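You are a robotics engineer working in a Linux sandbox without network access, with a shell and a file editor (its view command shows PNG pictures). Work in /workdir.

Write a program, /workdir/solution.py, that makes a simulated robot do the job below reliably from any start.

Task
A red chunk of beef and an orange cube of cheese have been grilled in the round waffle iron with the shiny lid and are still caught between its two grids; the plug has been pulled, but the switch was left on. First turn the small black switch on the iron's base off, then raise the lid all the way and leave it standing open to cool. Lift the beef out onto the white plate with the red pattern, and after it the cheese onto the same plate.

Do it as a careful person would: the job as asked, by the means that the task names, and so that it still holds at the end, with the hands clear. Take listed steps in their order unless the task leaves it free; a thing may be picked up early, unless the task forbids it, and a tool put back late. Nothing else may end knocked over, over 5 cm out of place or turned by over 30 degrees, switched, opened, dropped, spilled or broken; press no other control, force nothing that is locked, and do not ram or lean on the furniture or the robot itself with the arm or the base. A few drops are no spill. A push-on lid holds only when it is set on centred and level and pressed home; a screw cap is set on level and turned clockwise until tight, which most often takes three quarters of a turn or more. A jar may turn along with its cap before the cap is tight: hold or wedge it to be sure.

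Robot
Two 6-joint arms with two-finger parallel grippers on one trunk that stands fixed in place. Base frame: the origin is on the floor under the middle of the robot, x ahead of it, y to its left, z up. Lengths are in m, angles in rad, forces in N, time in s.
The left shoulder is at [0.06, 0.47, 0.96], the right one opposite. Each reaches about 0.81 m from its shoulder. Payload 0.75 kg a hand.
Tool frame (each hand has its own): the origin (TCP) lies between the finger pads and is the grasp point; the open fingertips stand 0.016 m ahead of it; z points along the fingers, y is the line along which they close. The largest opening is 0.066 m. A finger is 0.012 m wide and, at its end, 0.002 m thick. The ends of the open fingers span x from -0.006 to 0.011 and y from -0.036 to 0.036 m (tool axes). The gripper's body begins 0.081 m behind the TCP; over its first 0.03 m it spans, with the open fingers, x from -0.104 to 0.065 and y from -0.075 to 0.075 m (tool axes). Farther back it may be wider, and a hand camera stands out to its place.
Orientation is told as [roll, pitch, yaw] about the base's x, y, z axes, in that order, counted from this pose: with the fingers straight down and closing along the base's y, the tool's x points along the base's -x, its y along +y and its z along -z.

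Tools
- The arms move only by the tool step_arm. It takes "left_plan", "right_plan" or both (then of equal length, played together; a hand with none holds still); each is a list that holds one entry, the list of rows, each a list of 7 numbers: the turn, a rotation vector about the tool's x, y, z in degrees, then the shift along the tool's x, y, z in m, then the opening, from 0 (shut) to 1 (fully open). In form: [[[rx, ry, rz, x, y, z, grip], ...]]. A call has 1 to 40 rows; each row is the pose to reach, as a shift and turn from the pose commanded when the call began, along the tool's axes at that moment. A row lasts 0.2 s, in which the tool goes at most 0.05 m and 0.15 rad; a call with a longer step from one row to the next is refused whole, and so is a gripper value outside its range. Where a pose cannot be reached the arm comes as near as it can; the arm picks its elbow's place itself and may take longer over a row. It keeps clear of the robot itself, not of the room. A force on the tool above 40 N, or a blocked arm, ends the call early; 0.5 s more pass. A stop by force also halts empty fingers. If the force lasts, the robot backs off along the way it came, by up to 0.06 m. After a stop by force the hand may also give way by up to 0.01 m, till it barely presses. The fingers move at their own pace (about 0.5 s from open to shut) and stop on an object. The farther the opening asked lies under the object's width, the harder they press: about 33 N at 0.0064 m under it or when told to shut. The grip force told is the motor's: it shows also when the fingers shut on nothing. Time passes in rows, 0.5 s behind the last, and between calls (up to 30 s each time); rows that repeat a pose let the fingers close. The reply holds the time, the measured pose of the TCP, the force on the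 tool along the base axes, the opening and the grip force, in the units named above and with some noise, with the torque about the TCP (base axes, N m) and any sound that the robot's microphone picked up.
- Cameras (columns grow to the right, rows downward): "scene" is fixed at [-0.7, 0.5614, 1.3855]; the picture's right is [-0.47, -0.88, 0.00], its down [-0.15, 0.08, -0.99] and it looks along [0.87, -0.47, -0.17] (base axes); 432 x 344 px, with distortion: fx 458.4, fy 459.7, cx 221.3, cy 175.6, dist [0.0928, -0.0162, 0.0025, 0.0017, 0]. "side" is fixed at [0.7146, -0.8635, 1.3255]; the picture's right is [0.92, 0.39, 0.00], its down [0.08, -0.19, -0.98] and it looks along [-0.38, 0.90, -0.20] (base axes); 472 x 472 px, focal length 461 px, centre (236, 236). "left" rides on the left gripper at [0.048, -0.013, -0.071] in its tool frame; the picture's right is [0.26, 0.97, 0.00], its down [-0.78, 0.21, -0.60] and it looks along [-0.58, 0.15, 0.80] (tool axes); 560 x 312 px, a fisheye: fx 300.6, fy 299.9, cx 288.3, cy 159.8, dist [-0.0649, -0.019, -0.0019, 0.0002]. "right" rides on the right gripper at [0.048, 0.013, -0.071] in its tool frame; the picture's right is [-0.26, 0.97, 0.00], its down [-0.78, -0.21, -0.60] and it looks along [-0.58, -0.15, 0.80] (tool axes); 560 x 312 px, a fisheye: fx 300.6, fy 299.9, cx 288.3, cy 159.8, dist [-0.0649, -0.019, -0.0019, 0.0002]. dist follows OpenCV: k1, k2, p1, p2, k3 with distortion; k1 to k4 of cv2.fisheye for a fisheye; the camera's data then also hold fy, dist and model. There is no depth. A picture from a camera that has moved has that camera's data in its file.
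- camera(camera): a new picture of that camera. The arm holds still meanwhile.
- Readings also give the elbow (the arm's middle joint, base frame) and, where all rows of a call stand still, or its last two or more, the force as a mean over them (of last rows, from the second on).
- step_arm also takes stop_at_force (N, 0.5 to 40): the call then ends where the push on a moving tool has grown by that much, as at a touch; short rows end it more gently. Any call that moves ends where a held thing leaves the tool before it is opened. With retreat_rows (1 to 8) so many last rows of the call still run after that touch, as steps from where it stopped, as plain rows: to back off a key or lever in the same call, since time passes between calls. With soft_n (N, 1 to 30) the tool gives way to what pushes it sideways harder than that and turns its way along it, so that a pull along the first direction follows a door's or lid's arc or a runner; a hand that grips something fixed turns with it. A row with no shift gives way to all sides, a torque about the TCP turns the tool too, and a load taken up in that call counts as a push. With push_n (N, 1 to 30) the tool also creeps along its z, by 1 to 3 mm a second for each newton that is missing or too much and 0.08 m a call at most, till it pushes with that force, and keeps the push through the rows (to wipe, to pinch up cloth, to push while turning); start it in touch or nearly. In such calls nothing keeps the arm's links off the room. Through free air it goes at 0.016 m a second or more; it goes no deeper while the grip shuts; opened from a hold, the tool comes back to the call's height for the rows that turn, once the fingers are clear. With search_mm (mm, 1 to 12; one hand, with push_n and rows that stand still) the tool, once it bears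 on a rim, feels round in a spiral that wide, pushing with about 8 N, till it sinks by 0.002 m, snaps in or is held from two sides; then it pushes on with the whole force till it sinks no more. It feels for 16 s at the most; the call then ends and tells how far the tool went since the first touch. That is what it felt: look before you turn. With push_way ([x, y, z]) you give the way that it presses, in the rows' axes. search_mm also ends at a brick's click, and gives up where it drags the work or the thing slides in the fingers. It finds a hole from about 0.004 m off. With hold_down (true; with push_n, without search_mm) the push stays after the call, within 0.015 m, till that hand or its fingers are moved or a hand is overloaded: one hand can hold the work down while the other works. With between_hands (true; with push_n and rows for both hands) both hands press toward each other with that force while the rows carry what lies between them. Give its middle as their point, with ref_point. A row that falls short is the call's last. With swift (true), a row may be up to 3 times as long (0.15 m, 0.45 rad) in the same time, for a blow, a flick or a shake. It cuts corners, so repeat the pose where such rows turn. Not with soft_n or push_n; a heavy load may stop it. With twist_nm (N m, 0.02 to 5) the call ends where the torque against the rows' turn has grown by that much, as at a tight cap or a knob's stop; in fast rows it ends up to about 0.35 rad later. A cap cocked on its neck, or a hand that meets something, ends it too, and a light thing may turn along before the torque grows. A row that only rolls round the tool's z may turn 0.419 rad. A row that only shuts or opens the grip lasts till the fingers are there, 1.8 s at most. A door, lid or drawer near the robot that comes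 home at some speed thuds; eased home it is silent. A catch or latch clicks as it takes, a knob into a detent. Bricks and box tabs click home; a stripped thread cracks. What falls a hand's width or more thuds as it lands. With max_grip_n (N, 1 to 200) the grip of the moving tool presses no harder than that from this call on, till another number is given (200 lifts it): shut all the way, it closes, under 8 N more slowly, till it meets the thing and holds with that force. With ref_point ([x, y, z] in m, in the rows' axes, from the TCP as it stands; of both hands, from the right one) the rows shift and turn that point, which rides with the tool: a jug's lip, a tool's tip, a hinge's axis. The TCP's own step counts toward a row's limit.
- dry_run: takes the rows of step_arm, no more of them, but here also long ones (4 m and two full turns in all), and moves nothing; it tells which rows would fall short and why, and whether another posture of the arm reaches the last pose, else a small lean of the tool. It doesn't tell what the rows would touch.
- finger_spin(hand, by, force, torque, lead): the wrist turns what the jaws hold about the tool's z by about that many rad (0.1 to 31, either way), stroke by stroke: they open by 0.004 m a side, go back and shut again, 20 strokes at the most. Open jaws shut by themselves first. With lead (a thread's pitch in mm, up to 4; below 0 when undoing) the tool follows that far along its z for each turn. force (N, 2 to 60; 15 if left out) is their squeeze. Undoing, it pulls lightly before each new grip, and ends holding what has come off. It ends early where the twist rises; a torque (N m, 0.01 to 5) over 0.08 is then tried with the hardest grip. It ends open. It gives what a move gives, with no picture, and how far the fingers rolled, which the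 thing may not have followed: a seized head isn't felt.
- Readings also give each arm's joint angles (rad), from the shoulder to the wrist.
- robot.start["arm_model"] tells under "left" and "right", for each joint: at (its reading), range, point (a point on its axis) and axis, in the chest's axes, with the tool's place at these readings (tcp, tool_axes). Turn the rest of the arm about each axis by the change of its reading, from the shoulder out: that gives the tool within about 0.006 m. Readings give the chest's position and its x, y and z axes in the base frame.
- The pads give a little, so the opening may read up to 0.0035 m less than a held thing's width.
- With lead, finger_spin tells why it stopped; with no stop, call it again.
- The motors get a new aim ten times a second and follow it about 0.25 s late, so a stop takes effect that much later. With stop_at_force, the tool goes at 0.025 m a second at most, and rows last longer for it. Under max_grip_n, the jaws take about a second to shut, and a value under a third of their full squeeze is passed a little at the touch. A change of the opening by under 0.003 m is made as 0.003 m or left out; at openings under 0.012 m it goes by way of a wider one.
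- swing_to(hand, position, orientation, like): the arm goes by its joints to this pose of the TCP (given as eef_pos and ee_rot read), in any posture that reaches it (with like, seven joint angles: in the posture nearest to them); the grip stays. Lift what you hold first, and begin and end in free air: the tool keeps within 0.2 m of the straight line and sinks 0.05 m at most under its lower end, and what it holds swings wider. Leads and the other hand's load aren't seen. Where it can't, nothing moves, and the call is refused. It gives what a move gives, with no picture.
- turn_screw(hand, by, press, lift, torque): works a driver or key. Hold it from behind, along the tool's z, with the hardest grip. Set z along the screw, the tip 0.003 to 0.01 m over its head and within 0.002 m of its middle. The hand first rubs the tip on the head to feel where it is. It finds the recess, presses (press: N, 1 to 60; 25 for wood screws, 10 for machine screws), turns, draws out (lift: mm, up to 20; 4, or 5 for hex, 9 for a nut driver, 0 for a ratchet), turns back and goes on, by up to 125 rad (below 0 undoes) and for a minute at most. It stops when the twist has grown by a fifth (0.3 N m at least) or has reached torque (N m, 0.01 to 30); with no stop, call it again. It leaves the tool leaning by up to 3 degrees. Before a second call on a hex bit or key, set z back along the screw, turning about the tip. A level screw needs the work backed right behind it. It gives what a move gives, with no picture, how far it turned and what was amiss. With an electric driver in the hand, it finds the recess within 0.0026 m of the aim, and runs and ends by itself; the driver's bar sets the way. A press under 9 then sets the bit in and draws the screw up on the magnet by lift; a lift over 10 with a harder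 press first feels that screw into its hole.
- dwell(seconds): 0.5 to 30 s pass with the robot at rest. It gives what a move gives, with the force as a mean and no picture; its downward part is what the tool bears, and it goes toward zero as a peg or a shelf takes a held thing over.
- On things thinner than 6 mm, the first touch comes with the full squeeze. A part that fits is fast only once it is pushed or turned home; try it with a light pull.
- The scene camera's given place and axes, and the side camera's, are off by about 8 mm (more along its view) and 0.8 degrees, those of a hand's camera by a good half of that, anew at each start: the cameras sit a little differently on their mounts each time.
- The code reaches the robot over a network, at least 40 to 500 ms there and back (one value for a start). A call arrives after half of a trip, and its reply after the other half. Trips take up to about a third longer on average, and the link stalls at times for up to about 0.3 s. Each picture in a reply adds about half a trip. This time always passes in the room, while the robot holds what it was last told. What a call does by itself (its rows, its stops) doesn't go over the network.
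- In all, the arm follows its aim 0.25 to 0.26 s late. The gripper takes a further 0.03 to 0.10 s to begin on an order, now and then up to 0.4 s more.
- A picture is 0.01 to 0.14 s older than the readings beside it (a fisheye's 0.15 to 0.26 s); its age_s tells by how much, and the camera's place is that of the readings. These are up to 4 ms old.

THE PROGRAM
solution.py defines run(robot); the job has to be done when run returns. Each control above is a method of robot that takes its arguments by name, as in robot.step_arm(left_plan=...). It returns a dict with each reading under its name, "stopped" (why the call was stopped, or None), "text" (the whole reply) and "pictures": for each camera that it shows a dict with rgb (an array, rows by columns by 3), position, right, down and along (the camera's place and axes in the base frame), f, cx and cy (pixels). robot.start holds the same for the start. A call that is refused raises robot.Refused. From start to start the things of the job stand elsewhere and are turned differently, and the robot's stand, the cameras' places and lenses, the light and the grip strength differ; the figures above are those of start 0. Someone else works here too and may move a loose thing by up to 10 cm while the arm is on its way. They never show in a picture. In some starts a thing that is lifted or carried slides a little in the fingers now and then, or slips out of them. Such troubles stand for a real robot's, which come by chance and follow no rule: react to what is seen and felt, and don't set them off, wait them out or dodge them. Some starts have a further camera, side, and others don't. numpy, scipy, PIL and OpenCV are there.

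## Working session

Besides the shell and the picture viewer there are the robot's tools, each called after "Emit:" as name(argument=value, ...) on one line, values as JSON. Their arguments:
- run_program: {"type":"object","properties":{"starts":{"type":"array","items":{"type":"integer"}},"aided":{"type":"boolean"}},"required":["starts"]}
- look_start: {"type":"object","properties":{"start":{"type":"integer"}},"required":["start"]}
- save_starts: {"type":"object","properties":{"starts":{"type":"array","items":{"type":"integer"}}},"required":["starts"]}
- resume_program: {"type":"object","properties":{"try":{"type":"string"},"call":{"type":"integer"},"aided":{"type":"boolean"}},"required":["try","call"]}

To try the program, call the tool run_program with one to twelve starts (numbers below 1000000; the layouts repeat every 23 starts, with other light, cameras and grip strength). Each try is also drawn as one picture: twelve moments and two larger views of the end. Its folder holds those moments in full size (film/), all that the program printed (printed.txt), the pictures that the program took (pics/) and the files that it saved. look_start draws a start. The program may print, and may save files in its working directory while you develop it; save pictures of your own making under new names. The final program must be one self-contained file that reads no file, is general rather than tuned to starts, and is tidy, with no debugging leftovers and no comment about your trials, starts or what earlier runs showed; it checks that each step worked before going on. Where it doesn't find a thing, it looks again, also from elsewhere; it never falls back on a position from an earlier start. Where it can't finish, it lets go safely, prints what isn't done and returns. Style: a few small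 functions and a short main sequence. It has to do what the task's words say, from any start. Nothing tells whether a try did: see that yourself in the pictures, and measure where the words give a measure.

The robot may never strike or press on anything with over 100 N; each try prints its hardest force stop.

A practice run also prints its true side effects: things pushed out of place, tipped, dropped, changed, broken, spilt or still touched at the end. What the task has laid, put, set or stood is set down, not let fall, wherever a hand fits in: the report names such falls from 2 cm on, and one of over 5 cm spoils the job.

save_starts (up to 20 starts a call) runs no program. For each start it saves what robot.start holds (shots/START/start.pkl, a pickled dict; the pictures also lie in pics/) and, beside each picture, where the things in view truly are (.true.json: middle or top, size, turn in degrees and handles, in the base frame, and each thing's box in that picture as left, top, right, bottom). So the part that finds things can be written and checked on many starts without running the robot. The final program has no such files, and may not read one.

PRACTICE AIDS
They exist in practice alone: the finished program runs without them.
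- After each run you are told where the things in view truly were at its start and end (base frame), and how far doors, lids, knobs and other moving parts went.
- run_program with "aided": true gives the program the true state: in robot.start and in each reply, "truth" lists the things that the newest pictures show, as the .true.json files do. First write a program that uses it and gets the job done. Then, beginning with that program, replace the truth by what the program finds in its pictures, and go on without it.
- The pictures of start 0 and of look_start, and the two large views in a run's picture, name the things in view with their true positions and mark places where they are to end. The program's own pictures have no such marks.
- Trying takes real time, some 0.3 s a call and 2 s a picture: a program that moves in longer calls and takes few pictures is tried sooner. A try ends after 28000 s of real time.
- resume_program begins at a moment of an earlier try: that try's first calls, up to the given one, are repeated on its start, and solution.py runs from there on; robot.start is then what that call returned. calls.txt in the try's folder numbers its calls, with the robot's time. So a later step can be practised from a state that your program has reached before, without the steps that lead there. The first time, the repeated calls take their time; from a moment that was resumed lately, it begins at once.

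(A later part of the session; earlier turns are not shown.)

Emit:
run_program(starts=[2300,2301,2302,2303,2304,2305,2306,2307,2308,2309,2310,2311])

```text
start 2300: the program ran to its end; ended at 203 s after 85 calls; force stops 0; side effects: none; picture: runs/020_start2300/film.png
truly, at the start (base frame, m): waffle iron switch middle [0.486, 0.28, 0.93], turned to 50.0 degrees (shut 0.0, open 50.0); waffle iron lid middle [0.597, 0.28, 0.996], turned to 5.4 degrees (shut 0.0, open 100.0); cake plate middle [0.513, 0.002, 0.912], turned 98.0 degrees; cheese cube middle [0.6, 0.312, 0.964], turned 90.0 degrees; kitchen scale tare button middle [0.514, -0.335, 0.919], slid to -0.0 (shut 0.0, open 0.002); waffle iron middle [0.602, 0.28, 0.936], turned -90.0 degrees; kitchen scale middle [0.6, -0.28, 0.909], turned -90.0 degrees
truly, at the end (base frame, m): waffle iron switch middle [0.494, 0.297, 0.92], turned to -0.0 degrees (shut 0.0, open 50.0); waffle iron lid middle [0.735, 0.276, 1.081], turned to 100.0 degrees (shut 0.0, open 100.0); beef chunk middle [0.531, -0.01, 0.92], turned 46.0 degrees; cake plate middle [0.513, 0.002, 0.912], turned 98.0 degrees; cheese cube middle [0.499, 0.019, 0.919], turned 44.0 degrees; kitchen scale tare button middle [0.514, -0.335, 0.919], slid to -0.0 (shut 0.0, open 0.002); waffle iron middle [0.609, 0.287, 0.936], turned -95.0 degrees; kitchen scale middle [0.6, -0.28, 0.909], turned -90.0 degrees
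truly, parts that move: waffle iron switch turns from 0 (shut) to 50 (open) degrees: 50 at the start, -0 to 50 on the way, -0 at the end; waffle iron lid turns from 0 (shut) to 100 (open) degrees: 5.4 at the start, 4.8 to 100 on the way, 100 at the end; kitchen scale tare button slides from 0 (shut) to 2 (open) mm: -0 at the start, -0 to -0 on the way, -0 at the end; baking left drawer slides from 0 (shut) to 345 (open) mm: 0 at the start, 0 to 0 on the way, 0 at the end; baking right drawer slides from 0 (shut) to 345 (open) mm: 0 at the start, 0 to 0 on the way, 0 at the end

start 2301: the program ran to its end; ended at 214 s after 104 calls; force stops 0; side effects: none; picture: runs/020_start2301/film.png
truly, at the start (base frame, m): waffle iron switch middle [0.436, 0.18, 0.93], turned to 50.0 degrees (shut 0.0, open 50.0); waffle iron lid middle [0.547, 0.18, 0.996], turned to 5.4 degrees (shut 0.0, open 100.0); cake plate middle [0.542, -0.079, 0.912], turned 156.0 degrees; kitchen scale tare button middle [0.464, -0.435, 0.919], slid to -0.0 (shut 0.0, open 0.002); kitchen scale middle [0.55, -0.38, 0.909], turned -90.0 degrees; waffle iron middle [0.552, 0.18, 0.936], turned -90.0 degrees
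truly, at the end (base frame, m): waffle iron switch middle [0.45, 0.201, 0.92], turned to -0.0 degrees (shut 0.0, open 50.0); waffle iron lid middle [0.691, 0.176, 1.081], turned to 100.0 degrees (shut 0.0, open 100.0); beef chunk middle [0.521, -0.101, 0.92], turned 129.0 degrees; cake plate middle [0.542, -0.079, 0.912], turned 155.0 degrees; cheese cube middle [0.562, -0.059, 0.919], turned 131.0 degrees; kitchen scale tare button middle [0.464, -0.435, 0.919], slid to -0.0 (shut 0.0, open 0.002); kitchen scale middle [0.55, -0.38, 0.909], turned -90.0 degrees; waffle iron middle [0.565, 0.189, 0.936], turned -96.0 degrees
truly, parts that move: waffle iron switch turns from 0 (shut) to 50 (open) degrees: 50 at the start, -0 to 50 on the way, -0 at the end; waffle iron lid turns from 0 (shut) to 100 (open) degrees: 5.4 at the start, 4.9 to 100 on the way, 100 at the end; kitchen scale tare button slides from 0 (shut) to 2 (open) mm: -0 at the start, -0 to -0 on the way, -0 at the end; baking left drawer slides from 0 (shut) to 345 (open) mm: 0 at the start, 0 to 0 on the way, 0 at the end; baking right drawer slides from 0 (shut) to 345 (open) mm: 0 at the start, 0 to 0 on the way, 0 at the end; sifter crank turns from 0 (shut) to 360 (open) degrees: 0 at the start, 0 to 0 on the way, 0 at the end

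start 2302: the program ran to its end; ended at 169 s after 87 calls; force stops 0; side effects: none; picture: runs/020_start2302/film.png
truly, at the start (base frame, m): waffle iron switch middle [0.336, -0.17, 0.93], turned to 50.0 degrees (shut 0.0, open 50.0); waffle iron lid middle [0.447, -0.17, 0.996], turned to 5.4 degrees (shut 0.0, open 100.0); beef chunk middle [0.451, -0.203, 0.965], turned 90.0 degrees; cake plate middle [0.41, -0.501, 0.912], turned 146.0 degrees; kitchen scale middle [0.45, -0.73, 0.909], turned -90.0 degrees; kitchen scale tare button middle [0.364, -0.785, 0.919], slid to -0.0 (shut 0.0, open 0.002); waffle iron middle [0.452, -0.17, 0.936], turned -90.0 degrees; rolling pin middle [0.66, -0.5, 0.928], turned 92.0 degrees; baking right drawer middle [0.498, -0.579, 0.772], slid to 0.0 (shut 0.0, open 0.345)
truly, at the end (base frame, m): waffle iron switch middle [0.342, -0.186, 0.921], turned to 2.1 degrees (shut 0.0, open 50.0); waffle iron lid middle [0.584, -0.166, 1.081], turned to 99.9 degrees (shut 0.0, open 100.0); beef chunk middle [0.429, -0.505, 0.92], turned 81.0 degrees; cake plate middle [0.41, -0.501, 0.912], turned 146.0 degrees; cheese cube middle [0.388, -0.502, 0.919], turned 81.0 degrees; kitchen scale middle [0.45, -0.73, 0.909], turned -90.0 degrees; kitchen scale tare button middle [0.364, -0.785, 0.919], slid to -0.0 (shut 0.0, open 0.002); waffle iron middle [0.458, -0.177, 0.936], turned -85.0 degrees; rolling pin middle [0.66, -0.5, 0.928], turned 92.0 degrees; baking right drawer middle [0.498, -0.579, 0.772], slid to 0.0 (shut 0.0, open 0.345)
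truly, parts that move: waffle iron switch turns from 0 (shut) to 50 (open) degrees: 50 at the start, 2.1 to 50 on the way, 2.1 at the end; waffle iron lid turns from 0 (shut) to 100 (open) degrees: 5.4 at the start, 4.9 to 100 on the way, 99.9 at the end; kitchen scale tare button slides from 0 (shut) to 2 (open) mm: -0 at the start, -0 to -0 on the way, -0 at the end; baking right drawer slides from 0 (shut) to 345 (open) mm: 0 at the start, 0 to 0 on the way, 0 at the end; baking left drawer slides from 0 (shut) to 345 (open) mm: 0 at the start, 0 to 0 on the way, 0 at the end

start 2303: the program ran to its end; ended at 175 s after 89 calls; force stops 0; side effects: none; picture: runs/020_start2303/film.png
truly, at the start (base frame, m): waffle iron switch middle [0.286, 0.18, 0.93], turned to 50.0 degrees (shut 0.0, open 50.0); waffle iron lid middle [0.397, 0.18, 0.996], turned to 5.4 degrees (shut 0.0, open 100.0); cake plate middle [0.395, -0.085, 0.912], turned 177.0 degrees; kitchen scale tare button middle [0.314, -0.435, 0.919], slid to -0.0 (shut 0.0, open 0.002); kitchen scale middle [0.4, -0.38, 0.909], turned -90.0 degrees; waffle iron plug middle [0.53, 0.35, 0.921], turned 90.0 degrees; waffle iron middle [0.402, 0.18, 0.936], turned -90.0 degrees; baking left drawer middle [0.448, 0.329, 0.772], slid to 0.0 (shut 0.0, open 0.345); sifter crank middle [0.73, 0.565, 1.067], turned to 0.0 degrees (shut 0.0, open 360.0)
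truly, at the end (base frame, m): waffle iron switch middle [0.293, 0.194, 0.92], turned to -0.0 degrees (shut 0.0, open 50.0); waffle iron lid middle [0.534, 0.176, 1.081], turned to 99.8 degrees (shut 0.0, open 100.0); beef chunk middle [0.408, -0.107, 0.92], turned 28.0 degrees; cake plate middle [0.395, -0.085, 0.912], turned 177.0 degrees; cheese cube middle [0.387, -0.074, 0.919], turned 33.0 degrees; kitchen scale tare button middle [0.314, -0.435, 0.919], slid to -0.0 (shut 0.0, open 0.002); kitchen scale middle [0.4, -0.38, 0.909], turned -90.0 degrees; waffle iron plug middle [0.53, 0.35, 0.921], turned 90.0 degrees; waffle iron middle [0.408, 0.186, 0.936], turned -94.0 degrees; thyme tin middle [0.656, -0.415, 1.391], turned -90.0 degrees; baking left drawer middle [0.448, 0.329, 0.772], slid to 0.0 (shut 0.0, open 0.345)
truly, parts that move: waffle iron switch turns from 0 (shut) to 50 (open) degrees: 50 at the start, -0 to 50 on the way, -0 at the end; waffle iron lid turns from 0 (shut) to 100 (open) degrees: 5.4 at the start, 4.9 to 100 on the way, 99.8 at the end; kitchen scale tare button slides from 0 (shut) to 2 (open) mm: -0 at the start, -0 to -0 on the way, -0 at the end; baking left drawer slides from 0 (shut) to 345 (open) mm: 0 at the start, 0 to 0 on the way, 0 at the end; sifter crank turns from 0 (shut) to 360 (open) degrees: 0 at the start, 0 to 0 on the way, 0 at the end; baking right drawer slides from 0 (shut) to 345 (open) mm: 0 at the start, 0 to 0 on the way, 0 at the end

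start 2304: the program ran to its end; ended at 199 s after 84 calls; force stops 0; side effects: none; picture: runs/020_start2304/film.png
truly, at the start (base frame, m): waffle iron switch middle [0.436, 0.28, 0.93], turned to 50.0 degrees (shut 0.0, open 50.0); waffle iron lid middle [0.547, 0.28, 0.996], turned to 5.4 degrees (shut 0.0, open 100.0); cake plate middle [0.604, -0.049, 0.912], turned -77.0 degrees; kitchen scale tare button middle [0.464, -0.335, 0.919], slid to -0.0 (shut 0.0, open 0.002); waffle iron middle [0.552, 0.28, 0.936], turned -90.0 degrees; kitchen scale middle [0.55, -0.28, 0.909], turned -90.0 degrees; waffle iron plug middle [0.68, 0.45, 0.921], turned 90.0 degrees
truly, at the end (base frame, m): waffle iron switch middle [0.444, 0.295, 0.92], turned to -0.0 degrees (shut 0.0, open 50.0); waffle iron lid middle [0.685, 0.277, 1.081], turned to 100.0 degrees (shut 0.0, open 100.0); beef chunk middle [0.585, -0.068, 0.92], turned 134.0 degrees; cake plate middle [0.604, -0.049, 0.912], turned -77.0 degrees; cheese cube middle [0.611, -0.02, 0.919], turned 136.0 degrees; kitchen scale tare button middle [0.464, -0.335, 0.919], slid to -0.0 (shut 0.0, open 0.002); waffle iron middle [0.559, 0.287, 0.936], turned -94.0 degrees; kitchen scale middle [0.55, -0.28, 0.909], turned -90.0 degrees; waffle iron plug middle [0.68, 0.45, 0.921], turned 90.0 degrees
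truly, parts that move: waffle iron switch turns from 0 (shut) to 50 (open) degrees: 50 at the start, -0 to 50 on the way, -0 at the end; waffle iron lid turns from 0 (shut) to 100 (open) degrees: 5.4 at the start, 4.9 to 100 on the way, 100 at the end; kitchen scale tare button slides from 0 (shut) to 2 (open) mm: -0 at the start, -0 to -0 on the way, -0 at the end; baking left drawer slides from 0 (shut) to 345 (open) mm: 0 at the start, 0 to 0 on the way, 0 at the end; baking right drawer slides from 0 (shut) to 345 (open) mm: 0 at the start, 0 to 0 on the way, 0 at the end; sifter crank turns from 0 (shut) to 360 (open) degrees: 0 at the start, 0 to 0 on the way, 0 at the end

start 2305: the program ran to its end; ended at 193 s after 80 calls; force stops 0; side effects: none; picture: runs/020_start2305/film.png
truly, at the start (base frame, m): waffle iron switch middle [0.436, 0.28, 0.93], turned to 50.0 degrees (shut 0.0, open 50.0); waffle iron lid middle [0.547, 0.28, 0.996], turned to 5.4 degrees (shut 0.0, open 100.0); beef chunk middle [0.551, 0.247, 0.965], turned 90.0 degrees; cake plate middle [0.531, -0.061, 0.912], turned 74.0 degrees; cheese cube middle [0.55, 0.312, 0.964], turned 90.0 degrees; kitchen scale tare button middle [0.464, -0.335, 0.919], slid to -0.0 (shut 0.0, open 0.002); waffle iron middle [0.552, 0.28, 0.936], turned -90.0 degrees; kitchen scale middle [0.55, -0.28, 0.909], turned -90.0 degrees; waffle iron plug middle [0.68, 0.45, 0.921], turned 90.0 degrees
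truly, at the end (base frame, m): waffle iron switch middle [0.445, 0.294, 0.92], turned to -0.0 degrees (shut 0.0, open 50.0); waffle iron lid middle [0.687, 0.277, 1.081], turned to 100.0 degrees (shut 0.0, open 100.0); beef chunk middle [0.545, -0.074, 0.92], turned 128.0 degrees; cake plate middle [0.531, -0.061, 0.912], turned 74.0 degrees; cheese cube middle [0.512, -0.038, 0.919], turned 41.0 degrees; kitchen scale tare button middle [0.464, -0.335, 0.919], slid to -0.0 (shut 0.0, open 0.002); waffle iron middle [0.561, 0.286, 0.936], turned -94.0 degrees; kitchen scale middle [0.55, -0.28, 0.909], turned -90.0 degrees; waffle iron plug middle [0.68, 0.45, 0.921], turned 90.0 degrees
truly, parts that move: waffle iron switch turns from 0 (shut) to 50 (open) degrees: 50 at the start, -0 to 50 on the way, -0 at the end; waffle iron lid turns from 0 (shut) to 100 (open) degrees: 5.4 at the start, 4.8 to 100 on the way, 100 at the end; kitchen scale tare button slides from 0 (shut) to 2 (open) mm: -0 at the start, -0 to -0 on the way, -0 at the end; baking left drawer slides from 0 (shut) to 345 (open) mm: 0 at the start, 0 to 0 on the way, 0 at the end; baking right drawer slides from 0 (shut) to 345 (open) mm: 0 at the start, 0 to 0 on the way, 0 at the end

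start 2306: the program ran to its end; ended at 170 s after 85 calls; force stops 0; side effects: none; picture: runs/020_start2306/film.png
truly, at the start (base frame, m): waffle iron switch middle [0.436, 0.28, 0.93], turned to 50.0 degrees (shut 0.0, open 50.0); waffle iron lid middle [0.547, 0.28, 0.996], turned to 5.4 degrees (shut 0.0, open 100.0); cake plate middle [0.484, -0.069, 0.912], turned 167.0 degrees; kitchen scale tare button middle [0.464, -0.335, 0.919], slid to -0.0 (shut 0.0, open 0.002); waffle iron middle [0.552, 0.28, 0.936], turned -90.0 degrees; kitchen scale middle [0.55, -0.28, 0.909], turned -90.0 degrees; waffle iron plug middle [0.68, 0.45, 0.921], turned 90.0 degrees
truly, at the end (base frame, m): waffle iron switch middle [0.445, 0.292, 0.92], turned to -0.0 degrees (shut 0.0, open 50.0); waffle iron lid middle [0.687, 0.277, 1.081], turned to 100.0 degrees (shut 0.0, open 100.0); beef chunk middle [0.498, -0.086, 0.92], turned 36.0 degrees; cake plate middle [0.484, -0.069, 0.912], turned 167.0 degrees; cheese cube middle [0.482, -0.055, 0.919], turned 39.0 degrees; kitchen scale tare button middle [0.464, -0.335, 0.919], slid to -0.0 (shut 0.0, open 0.002); waffle iron middle [0.561, 0.285, 0.936], turned -94.0 degrees; kitchen scale middle [0.55, -0.28, 0.909], turned -90.0 degrees
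truly, parts that move: waffle iron switch turns from 0 (shut) to 50 (open) degrees: 50 at the start, -0 to 50 on the way, -0 at the end; waffle iron lid turns from 0 (shut) to 100 (open) degrees: 5.4 at the start, 4.8 to 100 on the way, 100 at the end; kitchen scale tare button slides from 0 (shut) to 2 (open) mm: -0 at the start, -0 to -0 on the way, -0 at the end; baking left drawer slides from 0 (shut) to 345 (open) mm: 0 at the start, 0 to 0 on the way, 0 at the end; baking right drawer slides from 0 (shut) to 345 (open) mm: 0 at the start, 0 to 0 on the way, 0 at the end

start 2307: the program ran to its end; ended at 182 s after 89 calls; force stops 0; side effects: none; picture: runs/020_start2307/film.png
truly, at the start (base frame, m): waffle iron switch middle [0.386, 0.23, 0.93], turned to 50.0 degrees (shut 0.0, open 50.0); waffle iron lid middle [0.497, 0.23, 0.996], turned to 5.4 degrees (shut 0.0, open 100.0); cake plate middle [0.435, -0.075, 0.912], turned 175.0 degrees; kitchen scale tare button middle [0.414, -0.385, 0.919], slid to -0.0 (shut 0.0, open 0.002); kitchen scale middle [0.5, -0.33, 0.909], turned -90.0 degrees; waffle iron middle [0.502, 0.23, 0.936], turned -90.0 degrees; waffle iron plug middle [0.63, 0.4, 0.921], turned 90.0 degrees
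truly, at the end (base frame, m): waffle iron switch middle [0.392, 0.243, 0.92], turned to -0.0 degrees (shut 0.0, open 50.0); waffle iron lid middle [0.634, 0.228, 1.081], turned to 100.0 degrees (shut 0.0, open 100.0); beef chunk middle [0.448, -0.092, 0.92], turned 33.0 degrees; cake plate middle [0.435, -0.075, 0.912], turned 175.0 degrees; cheese cube middle [0.435, -0.061, 0.919], turned 35.0 degrees; kitchen scale tare button middle [0.414, -0.385, 0.919], slid to -0.0 (shut 0.0, open 0.002); kitchen scale middle [0.5, -0.33, 0.909], turned -90.0 degrees; waffle iron middle [0.508, 0.236, 0.936], turned -94.0 degrees; waffle iron plug middle [0.63, 0.4, 0.921], turned 90.0 degrees
truly, parts that move: waffle iron switch turns from 0 (shut) to 50 (open) degrees: 50 at the start, -0 to 50 on the way, -0 at the end; waffle iron lid turns from 0 (shut) to 100 (open) degrees: 5.4 at the start, 4.9 to 100 on the way, 100 at the end; kitchen scale tare button slides from 0 (shut) to 2 (open) mm: -0 at the start, -0 to -0 on the way, -0 at the end; baking left drawer slides from 0 (shut) to 345 (open) mm: 0 at the start, 0 to 0 on the way, 0 at the end; baking right drawer slides from 0 (shut) to 345 (open) mm: 0 at the start, 0 to 0 on the way, 0 at the end

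start 2308: the program ran to its end; ended at 195 s after 85 calls; force stops 2, the hardest at 40 N; side effects: none; picture: runs/020_start2308/film.png
truly, at the start (base frame, m): waffle iron switch middle [0.386, 0.18, 0.93], turned to 50.0 degrees (shut 0.0, open 50.0); waffle iron lid middle [0.497, 0.18, 0.996], turned to 5.4 degrees (shut 0.0, open 100.0); cake plate middle [0.416, -0.179, 0.912], turned 84.0 degrees; kitchen scale tare button middle [0.414, -0.435, 0.919], slid to -0.0 (shut 0.0, open 0.002); kitchen scale middle [0.5, -0.38, 0.909], turned -90.0 degrees; waffle iron plug middle [0.63, 0.35, 0.921], turned 90.0 degrees; waffle iron middle [0.502, 0.18, 0.936], turned -90.0 degrees
truly, at the end (base frame, m): waffle iron switch middle [0.393, 0.198, 0.92], turned to -0.0 degrees (shut 0.0, open 50.0); waffle iron lid middle [0.635, 0.177, 1.081], turned to 100.0 degrees (shut 0.0, open 100.0); beef chunk middle [0.394, -0.192, 0.92], turned 120.0 degrees; cake plate middle [0.416, -0.179, 0.912], turned 84.0 degrees; cheese cube middle [0.438, -0.159, 0.919], turned 118.0 degrees; kitchen scale tare button middle [0.414, -0.435, 0.919], slid to -0.0 (shut 0.0, open 0.002); kitchen scale middle [0.5, -0.38, 0.909], turned -90.0 degrees; waffle iron plug middle [0.63, 0.35, 0.921], turned 90.0 degrees; waffle iron middle [0.509, 0.188, 0.936], turned -95.0 degrees
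truly, parts that move: waffle iron switch turns from 0 (shut) to 50 (open) degrees: 50 at the start, -0 to 50 on the way, -0 at the end; waffle iron lid turns from 0 (shut) to 100 (open) degrees: 5.4 at the start, 4.9 to 100 on the way, 100 at the end; kitchen scale tare button slides from 0 (shut) to 2 (open) mm: -0 at the start, -0 to -0 on the way, -0 at the end; baking left drawer slides from 0 (shut) to 345 (open) mm: 0 at the start, 0 to 0 on the way, 0 at the end; baking right drawer slides from 0 (shut) to 345 (open) mm: 0 at the start, 0 to 0 on the way, 0 at the end; sifter crank turns from 0 (shut) to 360 (open) degrees: 0 at the start, 0 to 0 on the way, 0 at the end

start 2309: the program ran to its end; ended at 201 s after 84 calls; force stops 0; side effects: none; picture: runs/020_start2309/film.png
truly, at the start (base frame, m): waffle iron switch middle [0.286, 0.18, 0.93], turned to 50.0 degrees (shut 0.0, open 50.0); waffle iron lid middle [0.397, 0.18, 0.996], turned to 5.4 degrees (shut 0.0, open 100.0); cake plate middle [0.378, -0.169, 0.912], turned -80.0 degrees; kitchen scale tare button middle [0.314, -0.435, 0.919], slid to -0.0 (shut 0.0, open 0.002); kitchen scale middle [0.4, -0.38, 0.909], turned -90.0 degrees; waffle iron plug middle [0.53, 0.35, 0.921], turned 90.0 degrees; waffle iron middle [0.402, 0.18, 0.936], turned -90.0 degrees; sage tin middle [0.657, -0.339, 1.391], turned -97.0 degrees; sifter crank middle [0.73, 0.565, 1.067], turned to 0.0 degrees (shut 0.0, open 360.0)
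truly, at the end (base frame, m): waffle iron switch middle [0.291, 0.19, 0.92], turned to -0.0 degrees (shut 0.0, open 50.0); waffle iron lid middle [0.533, 0.177, 1.081], turned to 100.0 degrees (shut 0.0, open 100.0); beef chunk middle [0.39, -0.189, 0.92], turned 115.0 degrees; cake plate middle [0.378, -0.169, 0.912], turned -80.0 degrees; cheese cube middle [0.364, -0.154, 0.919], turned 31.0 degrees; kitchen scale tare button middle [0.314, -0.435, 0.919], slid to -0.0 (shut 0.0, open 0.002); kitchen scale middle [0.4, -0.38, 0.909], turned -90.0 degrees; waffle iron plug middle [0.53, 0.35, 0.921], turned 90.0 degrees; waffle iron middle [0.406, 0.184, 0.936], turned -93.0 degrees; thyme tin middle [0.656, -0.415, 1.391], turned -90.0 degrees; sage tin middle [0.657, -0.339, 1.391], turned -97.0 degrees
truly, parts that move: waffle iron switch turns from 0 (shut) to 50 (open) degrees: 50 at the start, -0 to 50 on the way, -0 at the end; waffle iron lid turns from 0 (shut) to 100 (open) degrees: 5.4 at the start, 4.8 to 100 on the way, 100 at the end; kitchen scale tare button slides from 0 (shut) to 2 (open) mm: -0 at the start, -0 to -0 on the way, -0 at the end; sifter crank turns from 0 (shut) to 360 (open) degrees: 0 at the start, 0 to 0 on the way, 0 at the end; baking left drawer slides from 0 (shut) to 345 (open) mm: 0 at the start, 0 to 0 on the way, 0 at the end; baking right drawer slides from 0 (shut) to 345 (open) mm: 0 at the start, 0 to 0 on the way, 0 at the end

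start 2310: the program ran to its end; ended at 173 s after 84 calls; force stops 0; side effects: none; picture: runs/020_start2310/film.png
truly, at the start (base frame, m): waffle iron switch middle [0.436, 0.23, 0.93], turned to 50.0 degrees (shut 0.0, open 50.0); waffle iron lid middle [0.547, 0.23, 0.996], turned to 5.4 degrees (shut 0.0, open 100.0); cake plate middle [0.533, -0.093, 0.912], turned 1.0 degrees; kitchen scale tare button middle [0.464, -0.385, 0.919], slid to -0.0 (shut 0.0, open 0.002); kitchen scale middle [0.55, -0.33, 0.909], turned -90.0 degrees; waffle iron middle [0.552, 0.23, 0.936], turned -90.0 degrees; waffle iron plug middle [0.68, 0.4, 0.921], turned 90.0 degrees
truly, at the end (base frame, m): waffle iron switch middle [0.444, 0.251, 0.92], turned to -0.0 degrees (shut 0.0, open 50.0); waffle iron lid middle [0.685, 0.226, 1.081], turned to 100.0 degrees (shut 0.0, open 100.0); beef chunk middle [0.516, -0.119, 0.92], turned 130.0 degrees; cake plate middle [0.533, -0.093, 0.912], turned 1.0 degrees; cheese cube middle [0.547, -0.082, 0.919], turned 128.0 degrees; kitchen scale tare button middle [0.464, -0.385, 0.919], slid to -0.0 (shut 0.0, open 0.002); kitchen scale middle [0.55, -0.33, 0.909], turned -90.0 degrees; waffle iron middle [0.56, 0.239, 0.936], turned -96.0 degrees
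truly, parts that move: waffle iron switch turns from 0 (shut) to 50 (open) degrees: 50 at the start, -0 to 50 on the way, -0 at the end; waffle iron lid turns from 0 (shut) to 100 (open) degrees: 5.4 at the start, 4.8 to 100 on the way, 100 at the end; kitchen scale tare button slides from 0 (shut) to 2 (open) mm: -0 at the start, -0 to -0 on the way, -0 at the end; baking left drawer slides from 0 (shut) to 345 (open) mm: 0 at the start, 0 to 0 on the way, 0 at the end; baking right drawer slides from 0 (shut) to 345 (open) mm: 0 at the start, 0 to 0 on the way, 0 at the end; sifter crank turns from 0 (shut) to 360 (open) degrees: 0 at the start, 0 to 0 on the way, 0 at the end

start 2311: the program ran to its end; ended at 159 s after 80 calls; force stops 0; side effects: none; picture: runs/020_start2311/film.png
truly, at the start (base frame, m): waffle iron switch middle [0.286, 0.18, 0.93], turned to 50.0 degrees (shut 0.0, open 50.0); waffle iron lid middle [0.397, 0.18, 0.996], turned to 5.4 degrees (shut 0.0, open 100.0); beef chunk middle [0.401, 0.147, 0.965], turned 90.0 degrees; cake plate middle [0.371, -0.107, 0.912], turned -82.0 degrees; cheese cube middle [0.4, 0.212, 0.964], turned 90.0 degrees; kitchen scale tare button middle [0.314, -0.435, 0.919], slid to -0.0 (shut 0.0, open 0.002); kitchen scale middle [0.4, -0.38, 0.909], turned -90.0 degrees; waffle iron plug middle [0.53, 0.35, 0.921], turned 90.0 degrees; waffle iron middle [0.402, 0.18, 0.936], turned -90.0 degrees; thyme tin middle [0.656, -0.415, 1.391], turned -90.0 degrees; baking left drawer middle [0.448, 0.329, 0.772], slid to 0.0 (shut 0.0, open 0.345); sage tin middle [0.657, -0.339, 1.391], turned -97.0 degrees
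truly, at the end (base frame, m): waffle iron switch middle [0.292, 0.196, 0.92], turned to -0.0 degrees (shut 0.0, open 50.0); waffle iron lid middle [0.533, 0.177, 1.081], turned to 100.0 degrees (shut 0.0, open 100.0); beef chunk middle [0.382, -0.128, 0.92], turned 25.0 degrees; cake plate middle [0.371, -0.107, 0.912], turned -82.0 degrees; cheese cube middle [0.363, -0.096, 0.919], turned 28.0 degrees; kitchen scale tare button middle [0.314, -0.435, 0.919], slid to -0.0 (shut 0.0, open 0.002); kitchen scale middle [0.4, -0.38, 0.909], turned -90.0 degrees; waffle iron plug middle [0.53, 0.35, 0.921], turned 90.0 degrees; waffle iron middle [0.407, 0.187, 0.936], turned -95.0 degrees; thyme tin middle [0.656, -0.415, 1.391], turned -90.0 degrees; baking left drawer middle [0.448, 0.329, 0.772], slid to 0.0 (shut 0.0, open 0.345); sage tin middle [0.657, -0.339, 1.391], turned -97.0 degrees
truly, parts that move: waffle iron switch turns from 0 (shut) to 50 (open) degrees: 50 at the start, -0 to 50 on the way, -0 at the end; waffle iron lid turns from 0 (shut) to 100 (open) degrees: 5.4 at the start, 4.9 to 100 on the way, 100 at the end; kitchen scale tare button slides from 0 (shut) to 2 (open) mm: -0 at the start, -0 to -0 on the way, -0 at the end; baking left drawer slides from 0 (shut) to 345 (open) mm: 0 at the start, 0 to 0 on the way, 0 at the end; baking right drawer slides from 0 (shut) to 345 (open) mm: 0 at the start, 0 to 0 on the way, 0 at the end
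```

```bash
cd /workdir; cat runs/020_*/printed.txt | head; ls runs/020_start2301/ runs/020_start2301/pics | tr '\n' ' '; echo; sed -n 10,60p runs/020_start2301/calls.txt | cut -c1-60 | paste - - | column -t | cut -c1-150; for d in runs/01[4-9]_*; do grep -A1 '^switch_is_off.*True' $d/debug.txt | tr '\n' ' ' | sed -E "s/.*lever ([-0-9.]*) .*switch ([-0-9.]*) .*/\1(\2) /"; done; python - <<'E'
import cv2,glob,numpy as np
ims=[]
for n in range(2300,2312):
    im=cv2.imread('/workdir/runs/020_start%d/film.png'%n)[400:600,994:1246]
    im=cv2.resize(im,None,fx=1.5,fy=1.5); cv2.putText(im,str(n),(4,20),0,.7,(255,0,255),2); ims.append(im)
cv2.imwrite('/workdir/dev/m3.png',np.vstack([np.hstack(ims[i:i+4]) for i in (0,4,8)]))
E
```

```text
runs/020_start2301/: calls.txt film film.png pics printed.txt solution.py  runs/020_start2301/pics: 000_left.json 000_left.png 000_right.json 000_right.png 000_scene.json 000_scene.png 000_side.json 000_side.png 002_left.json 002_left.png 005_left.json 005_left.png 007_left.json 007_left.png 010_left.json 010_left.png 012_left.json 012_left.png 015_left.json 015_left.png 029_left.json 029_left.png 031_left.json 031_left.png 049_left.json 049_left.png 068_left.json 068_left.png 070_left.json 070_left.png 073_left.json 073_left.png 075_left.json 075_left.png 079_left.json 079_left.png 090_left.json 090_left.png 100_left.json 100_left.png 102_left.json 102_left.png 106_left.json 106_left.png 116_left.json 116_left.png 126_left.json 126_left.png 128_left.json 128_left.png 
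-22.2(-0.0) -25.5(-0.0) -25.4(-0.0) -26.4(-0.0) -24.9(-0.0) -24.0(-0.0) -21.6(-0.0) -25.3(-0.0) -24.7(-0.0) -26.4(-0.0) -26.5(-0.0) -24.6(-0.0) -28.5(-0.0) -26.4(-0.0) -27.3(-0.0) -25.1(-0.0) -25.9(-0.0) -25.8(-0.0) -23.8(-0.0) -26.1(-0.0) -24.1(-0.0) -26.0(-0.0) -25.7(-0.0) -27.5(-0.0) -27.0(-0.0) -25.9(-0.0) -23.9(-0.0) -25.4(-0.0) -24.0(-0.0) -25.7(-0.0) bash: column: command not found
```

View /workdir/dev/m3.png

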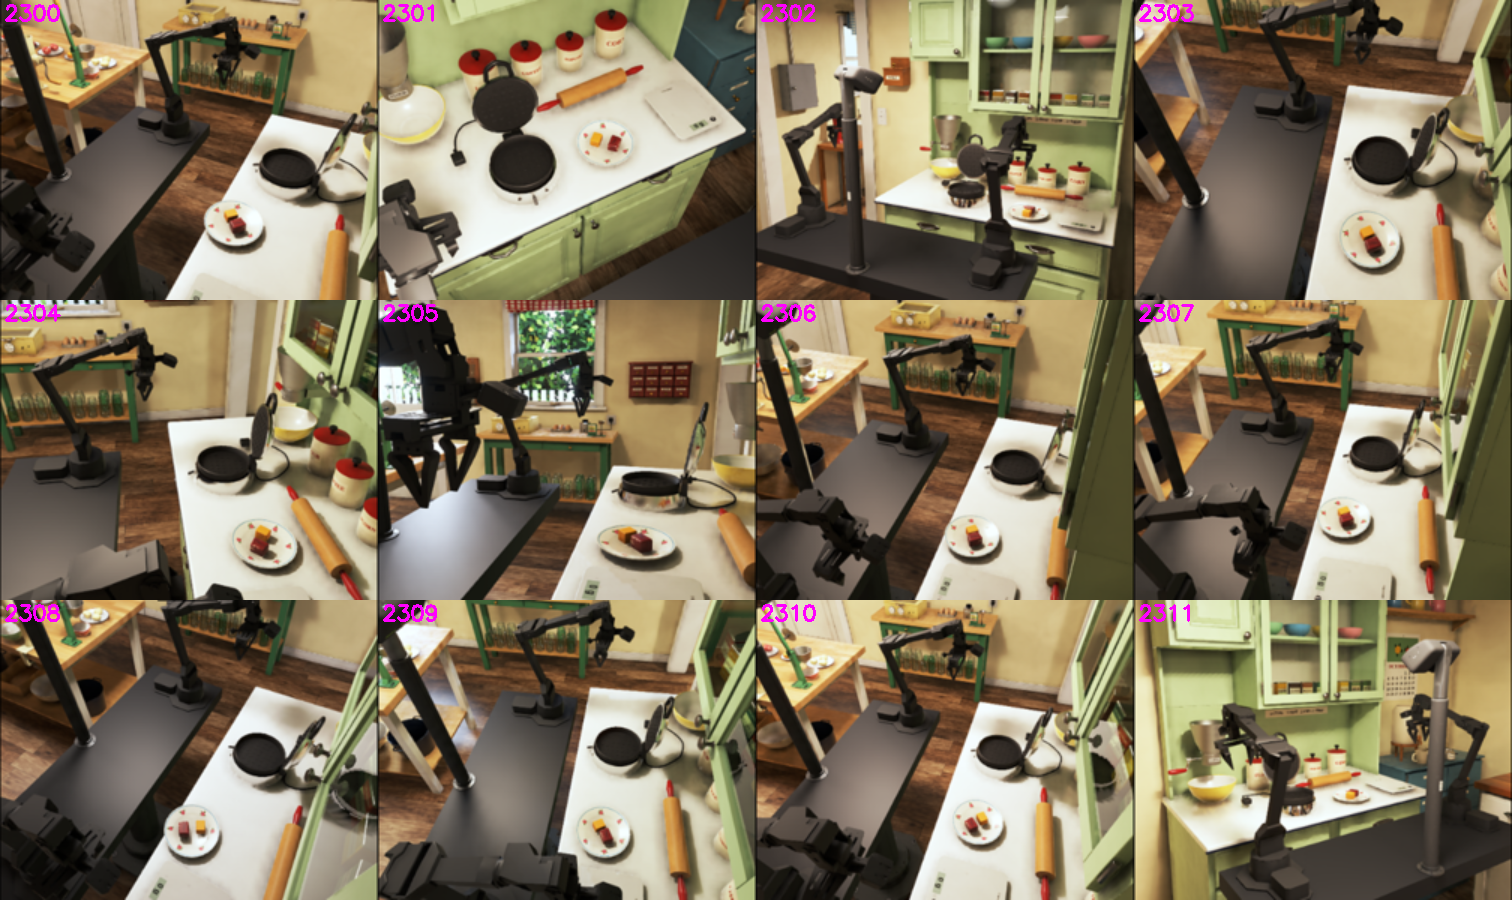

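```bash
cd /workdir; sed -n 20,60p runs/020_start2301/calls.txt | cut -c1-70 | paste - - ; for d in runs/01[5-9]_*; do grep -m2 '^ [lr]T' $d/debug.txt | head -2 | awk '$0 ~ /w 0.00|w 0.0$|w -0/' | sed -E 's/.*T #[0-9]* (\[[^]]*\]) err (\[[^]]*\]).*/\2/' | tr '\n' ' '; echo -n "${d##*start}; "; done
```

```text
20 41.3 s step_arm	21 42.5 s step_arm
22 44.3 s step_arm	23 44.4 s camera
24 46.3 s step_arm	25 46.4 s camera
26 50.7 s step_arm	27 52.0 s step_arm
28 53.2 s step_arm	29 54.2 s step_arm
30 57.4 s step_arm	31 66.1 s step_arm
32 67.9 s step_arm	33 69.7 s step_arm
34 71.6 s step_arm	35 73.6 s step_arm
36 74.6 s step_arm	37 82.1 s step_arm
38 82.2 s camera	39 90.3 s step_arm
40 91.7 s step_arm	41 92.9 s step_arm
42 93.7 s step_arm	43 94.7 s step_arm
44 95.5 s step_arm	45 98.5 s step_arm
46 103.7 s step_arm	47 104.7 s step_arm
48 106.5 s step_arm	49 108.5 s step_arm
50 109.5 s step_arm	51 117.1 s step_arm
52 117.2 s camera	53 121.0 s step_arm
54 121.1 s camera	55 123.3 s step_arm
56 123.4 s camera	57 125.5 s step_arm
58 125.5 s camera	59 131.1 s step_arm
60 132.5 s step_arm	
[ 4.   0.5 10.7] [ 1.9  0.3 12.4] 105; [2.5 0.6 9.2] 115; [ 1.3  2.3 10.4] [ 0.7  1.  11.4] 117; [ 1.9 -0.2  7.9] 127; [ 1.4 -1.   8.1] 129; [0.9 1.4 8.2] 133; [0.8 0.8 0.5] [ 4.1 -3.2 19.3] 116; [-0.9 -1.1  1.3] [ 2.3 -2.2 10.1] 118; [-1.8  3.2  8.4] 120; [ 3.2 -5.  31.8] [ 2.4 -0.8 12.6] 150; [ 2.6 -0.8  8.9] 138; [1.5 1.2 7.2] 140; [ 2.  -0.9  7.7] 142; [ 2.5 -2.9  8.9] 147; [2.1 1.2 7.3] 140; [ 2.9 -2.7  9.1] 147; [ 1.9 -1.2  8.7] 152; [ 1.5 -1.1  8.2] 155; [1.2 0.3 7.6] 157; [ 1.5 -1.2  7.4] 160; [2.1 1.2 7.3] 140; [ 0.7 -1.4  9.4] 153; [ 2.5 -1.1  8.6] 157; [ 1.3 -1.   7.9] 159; 
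```

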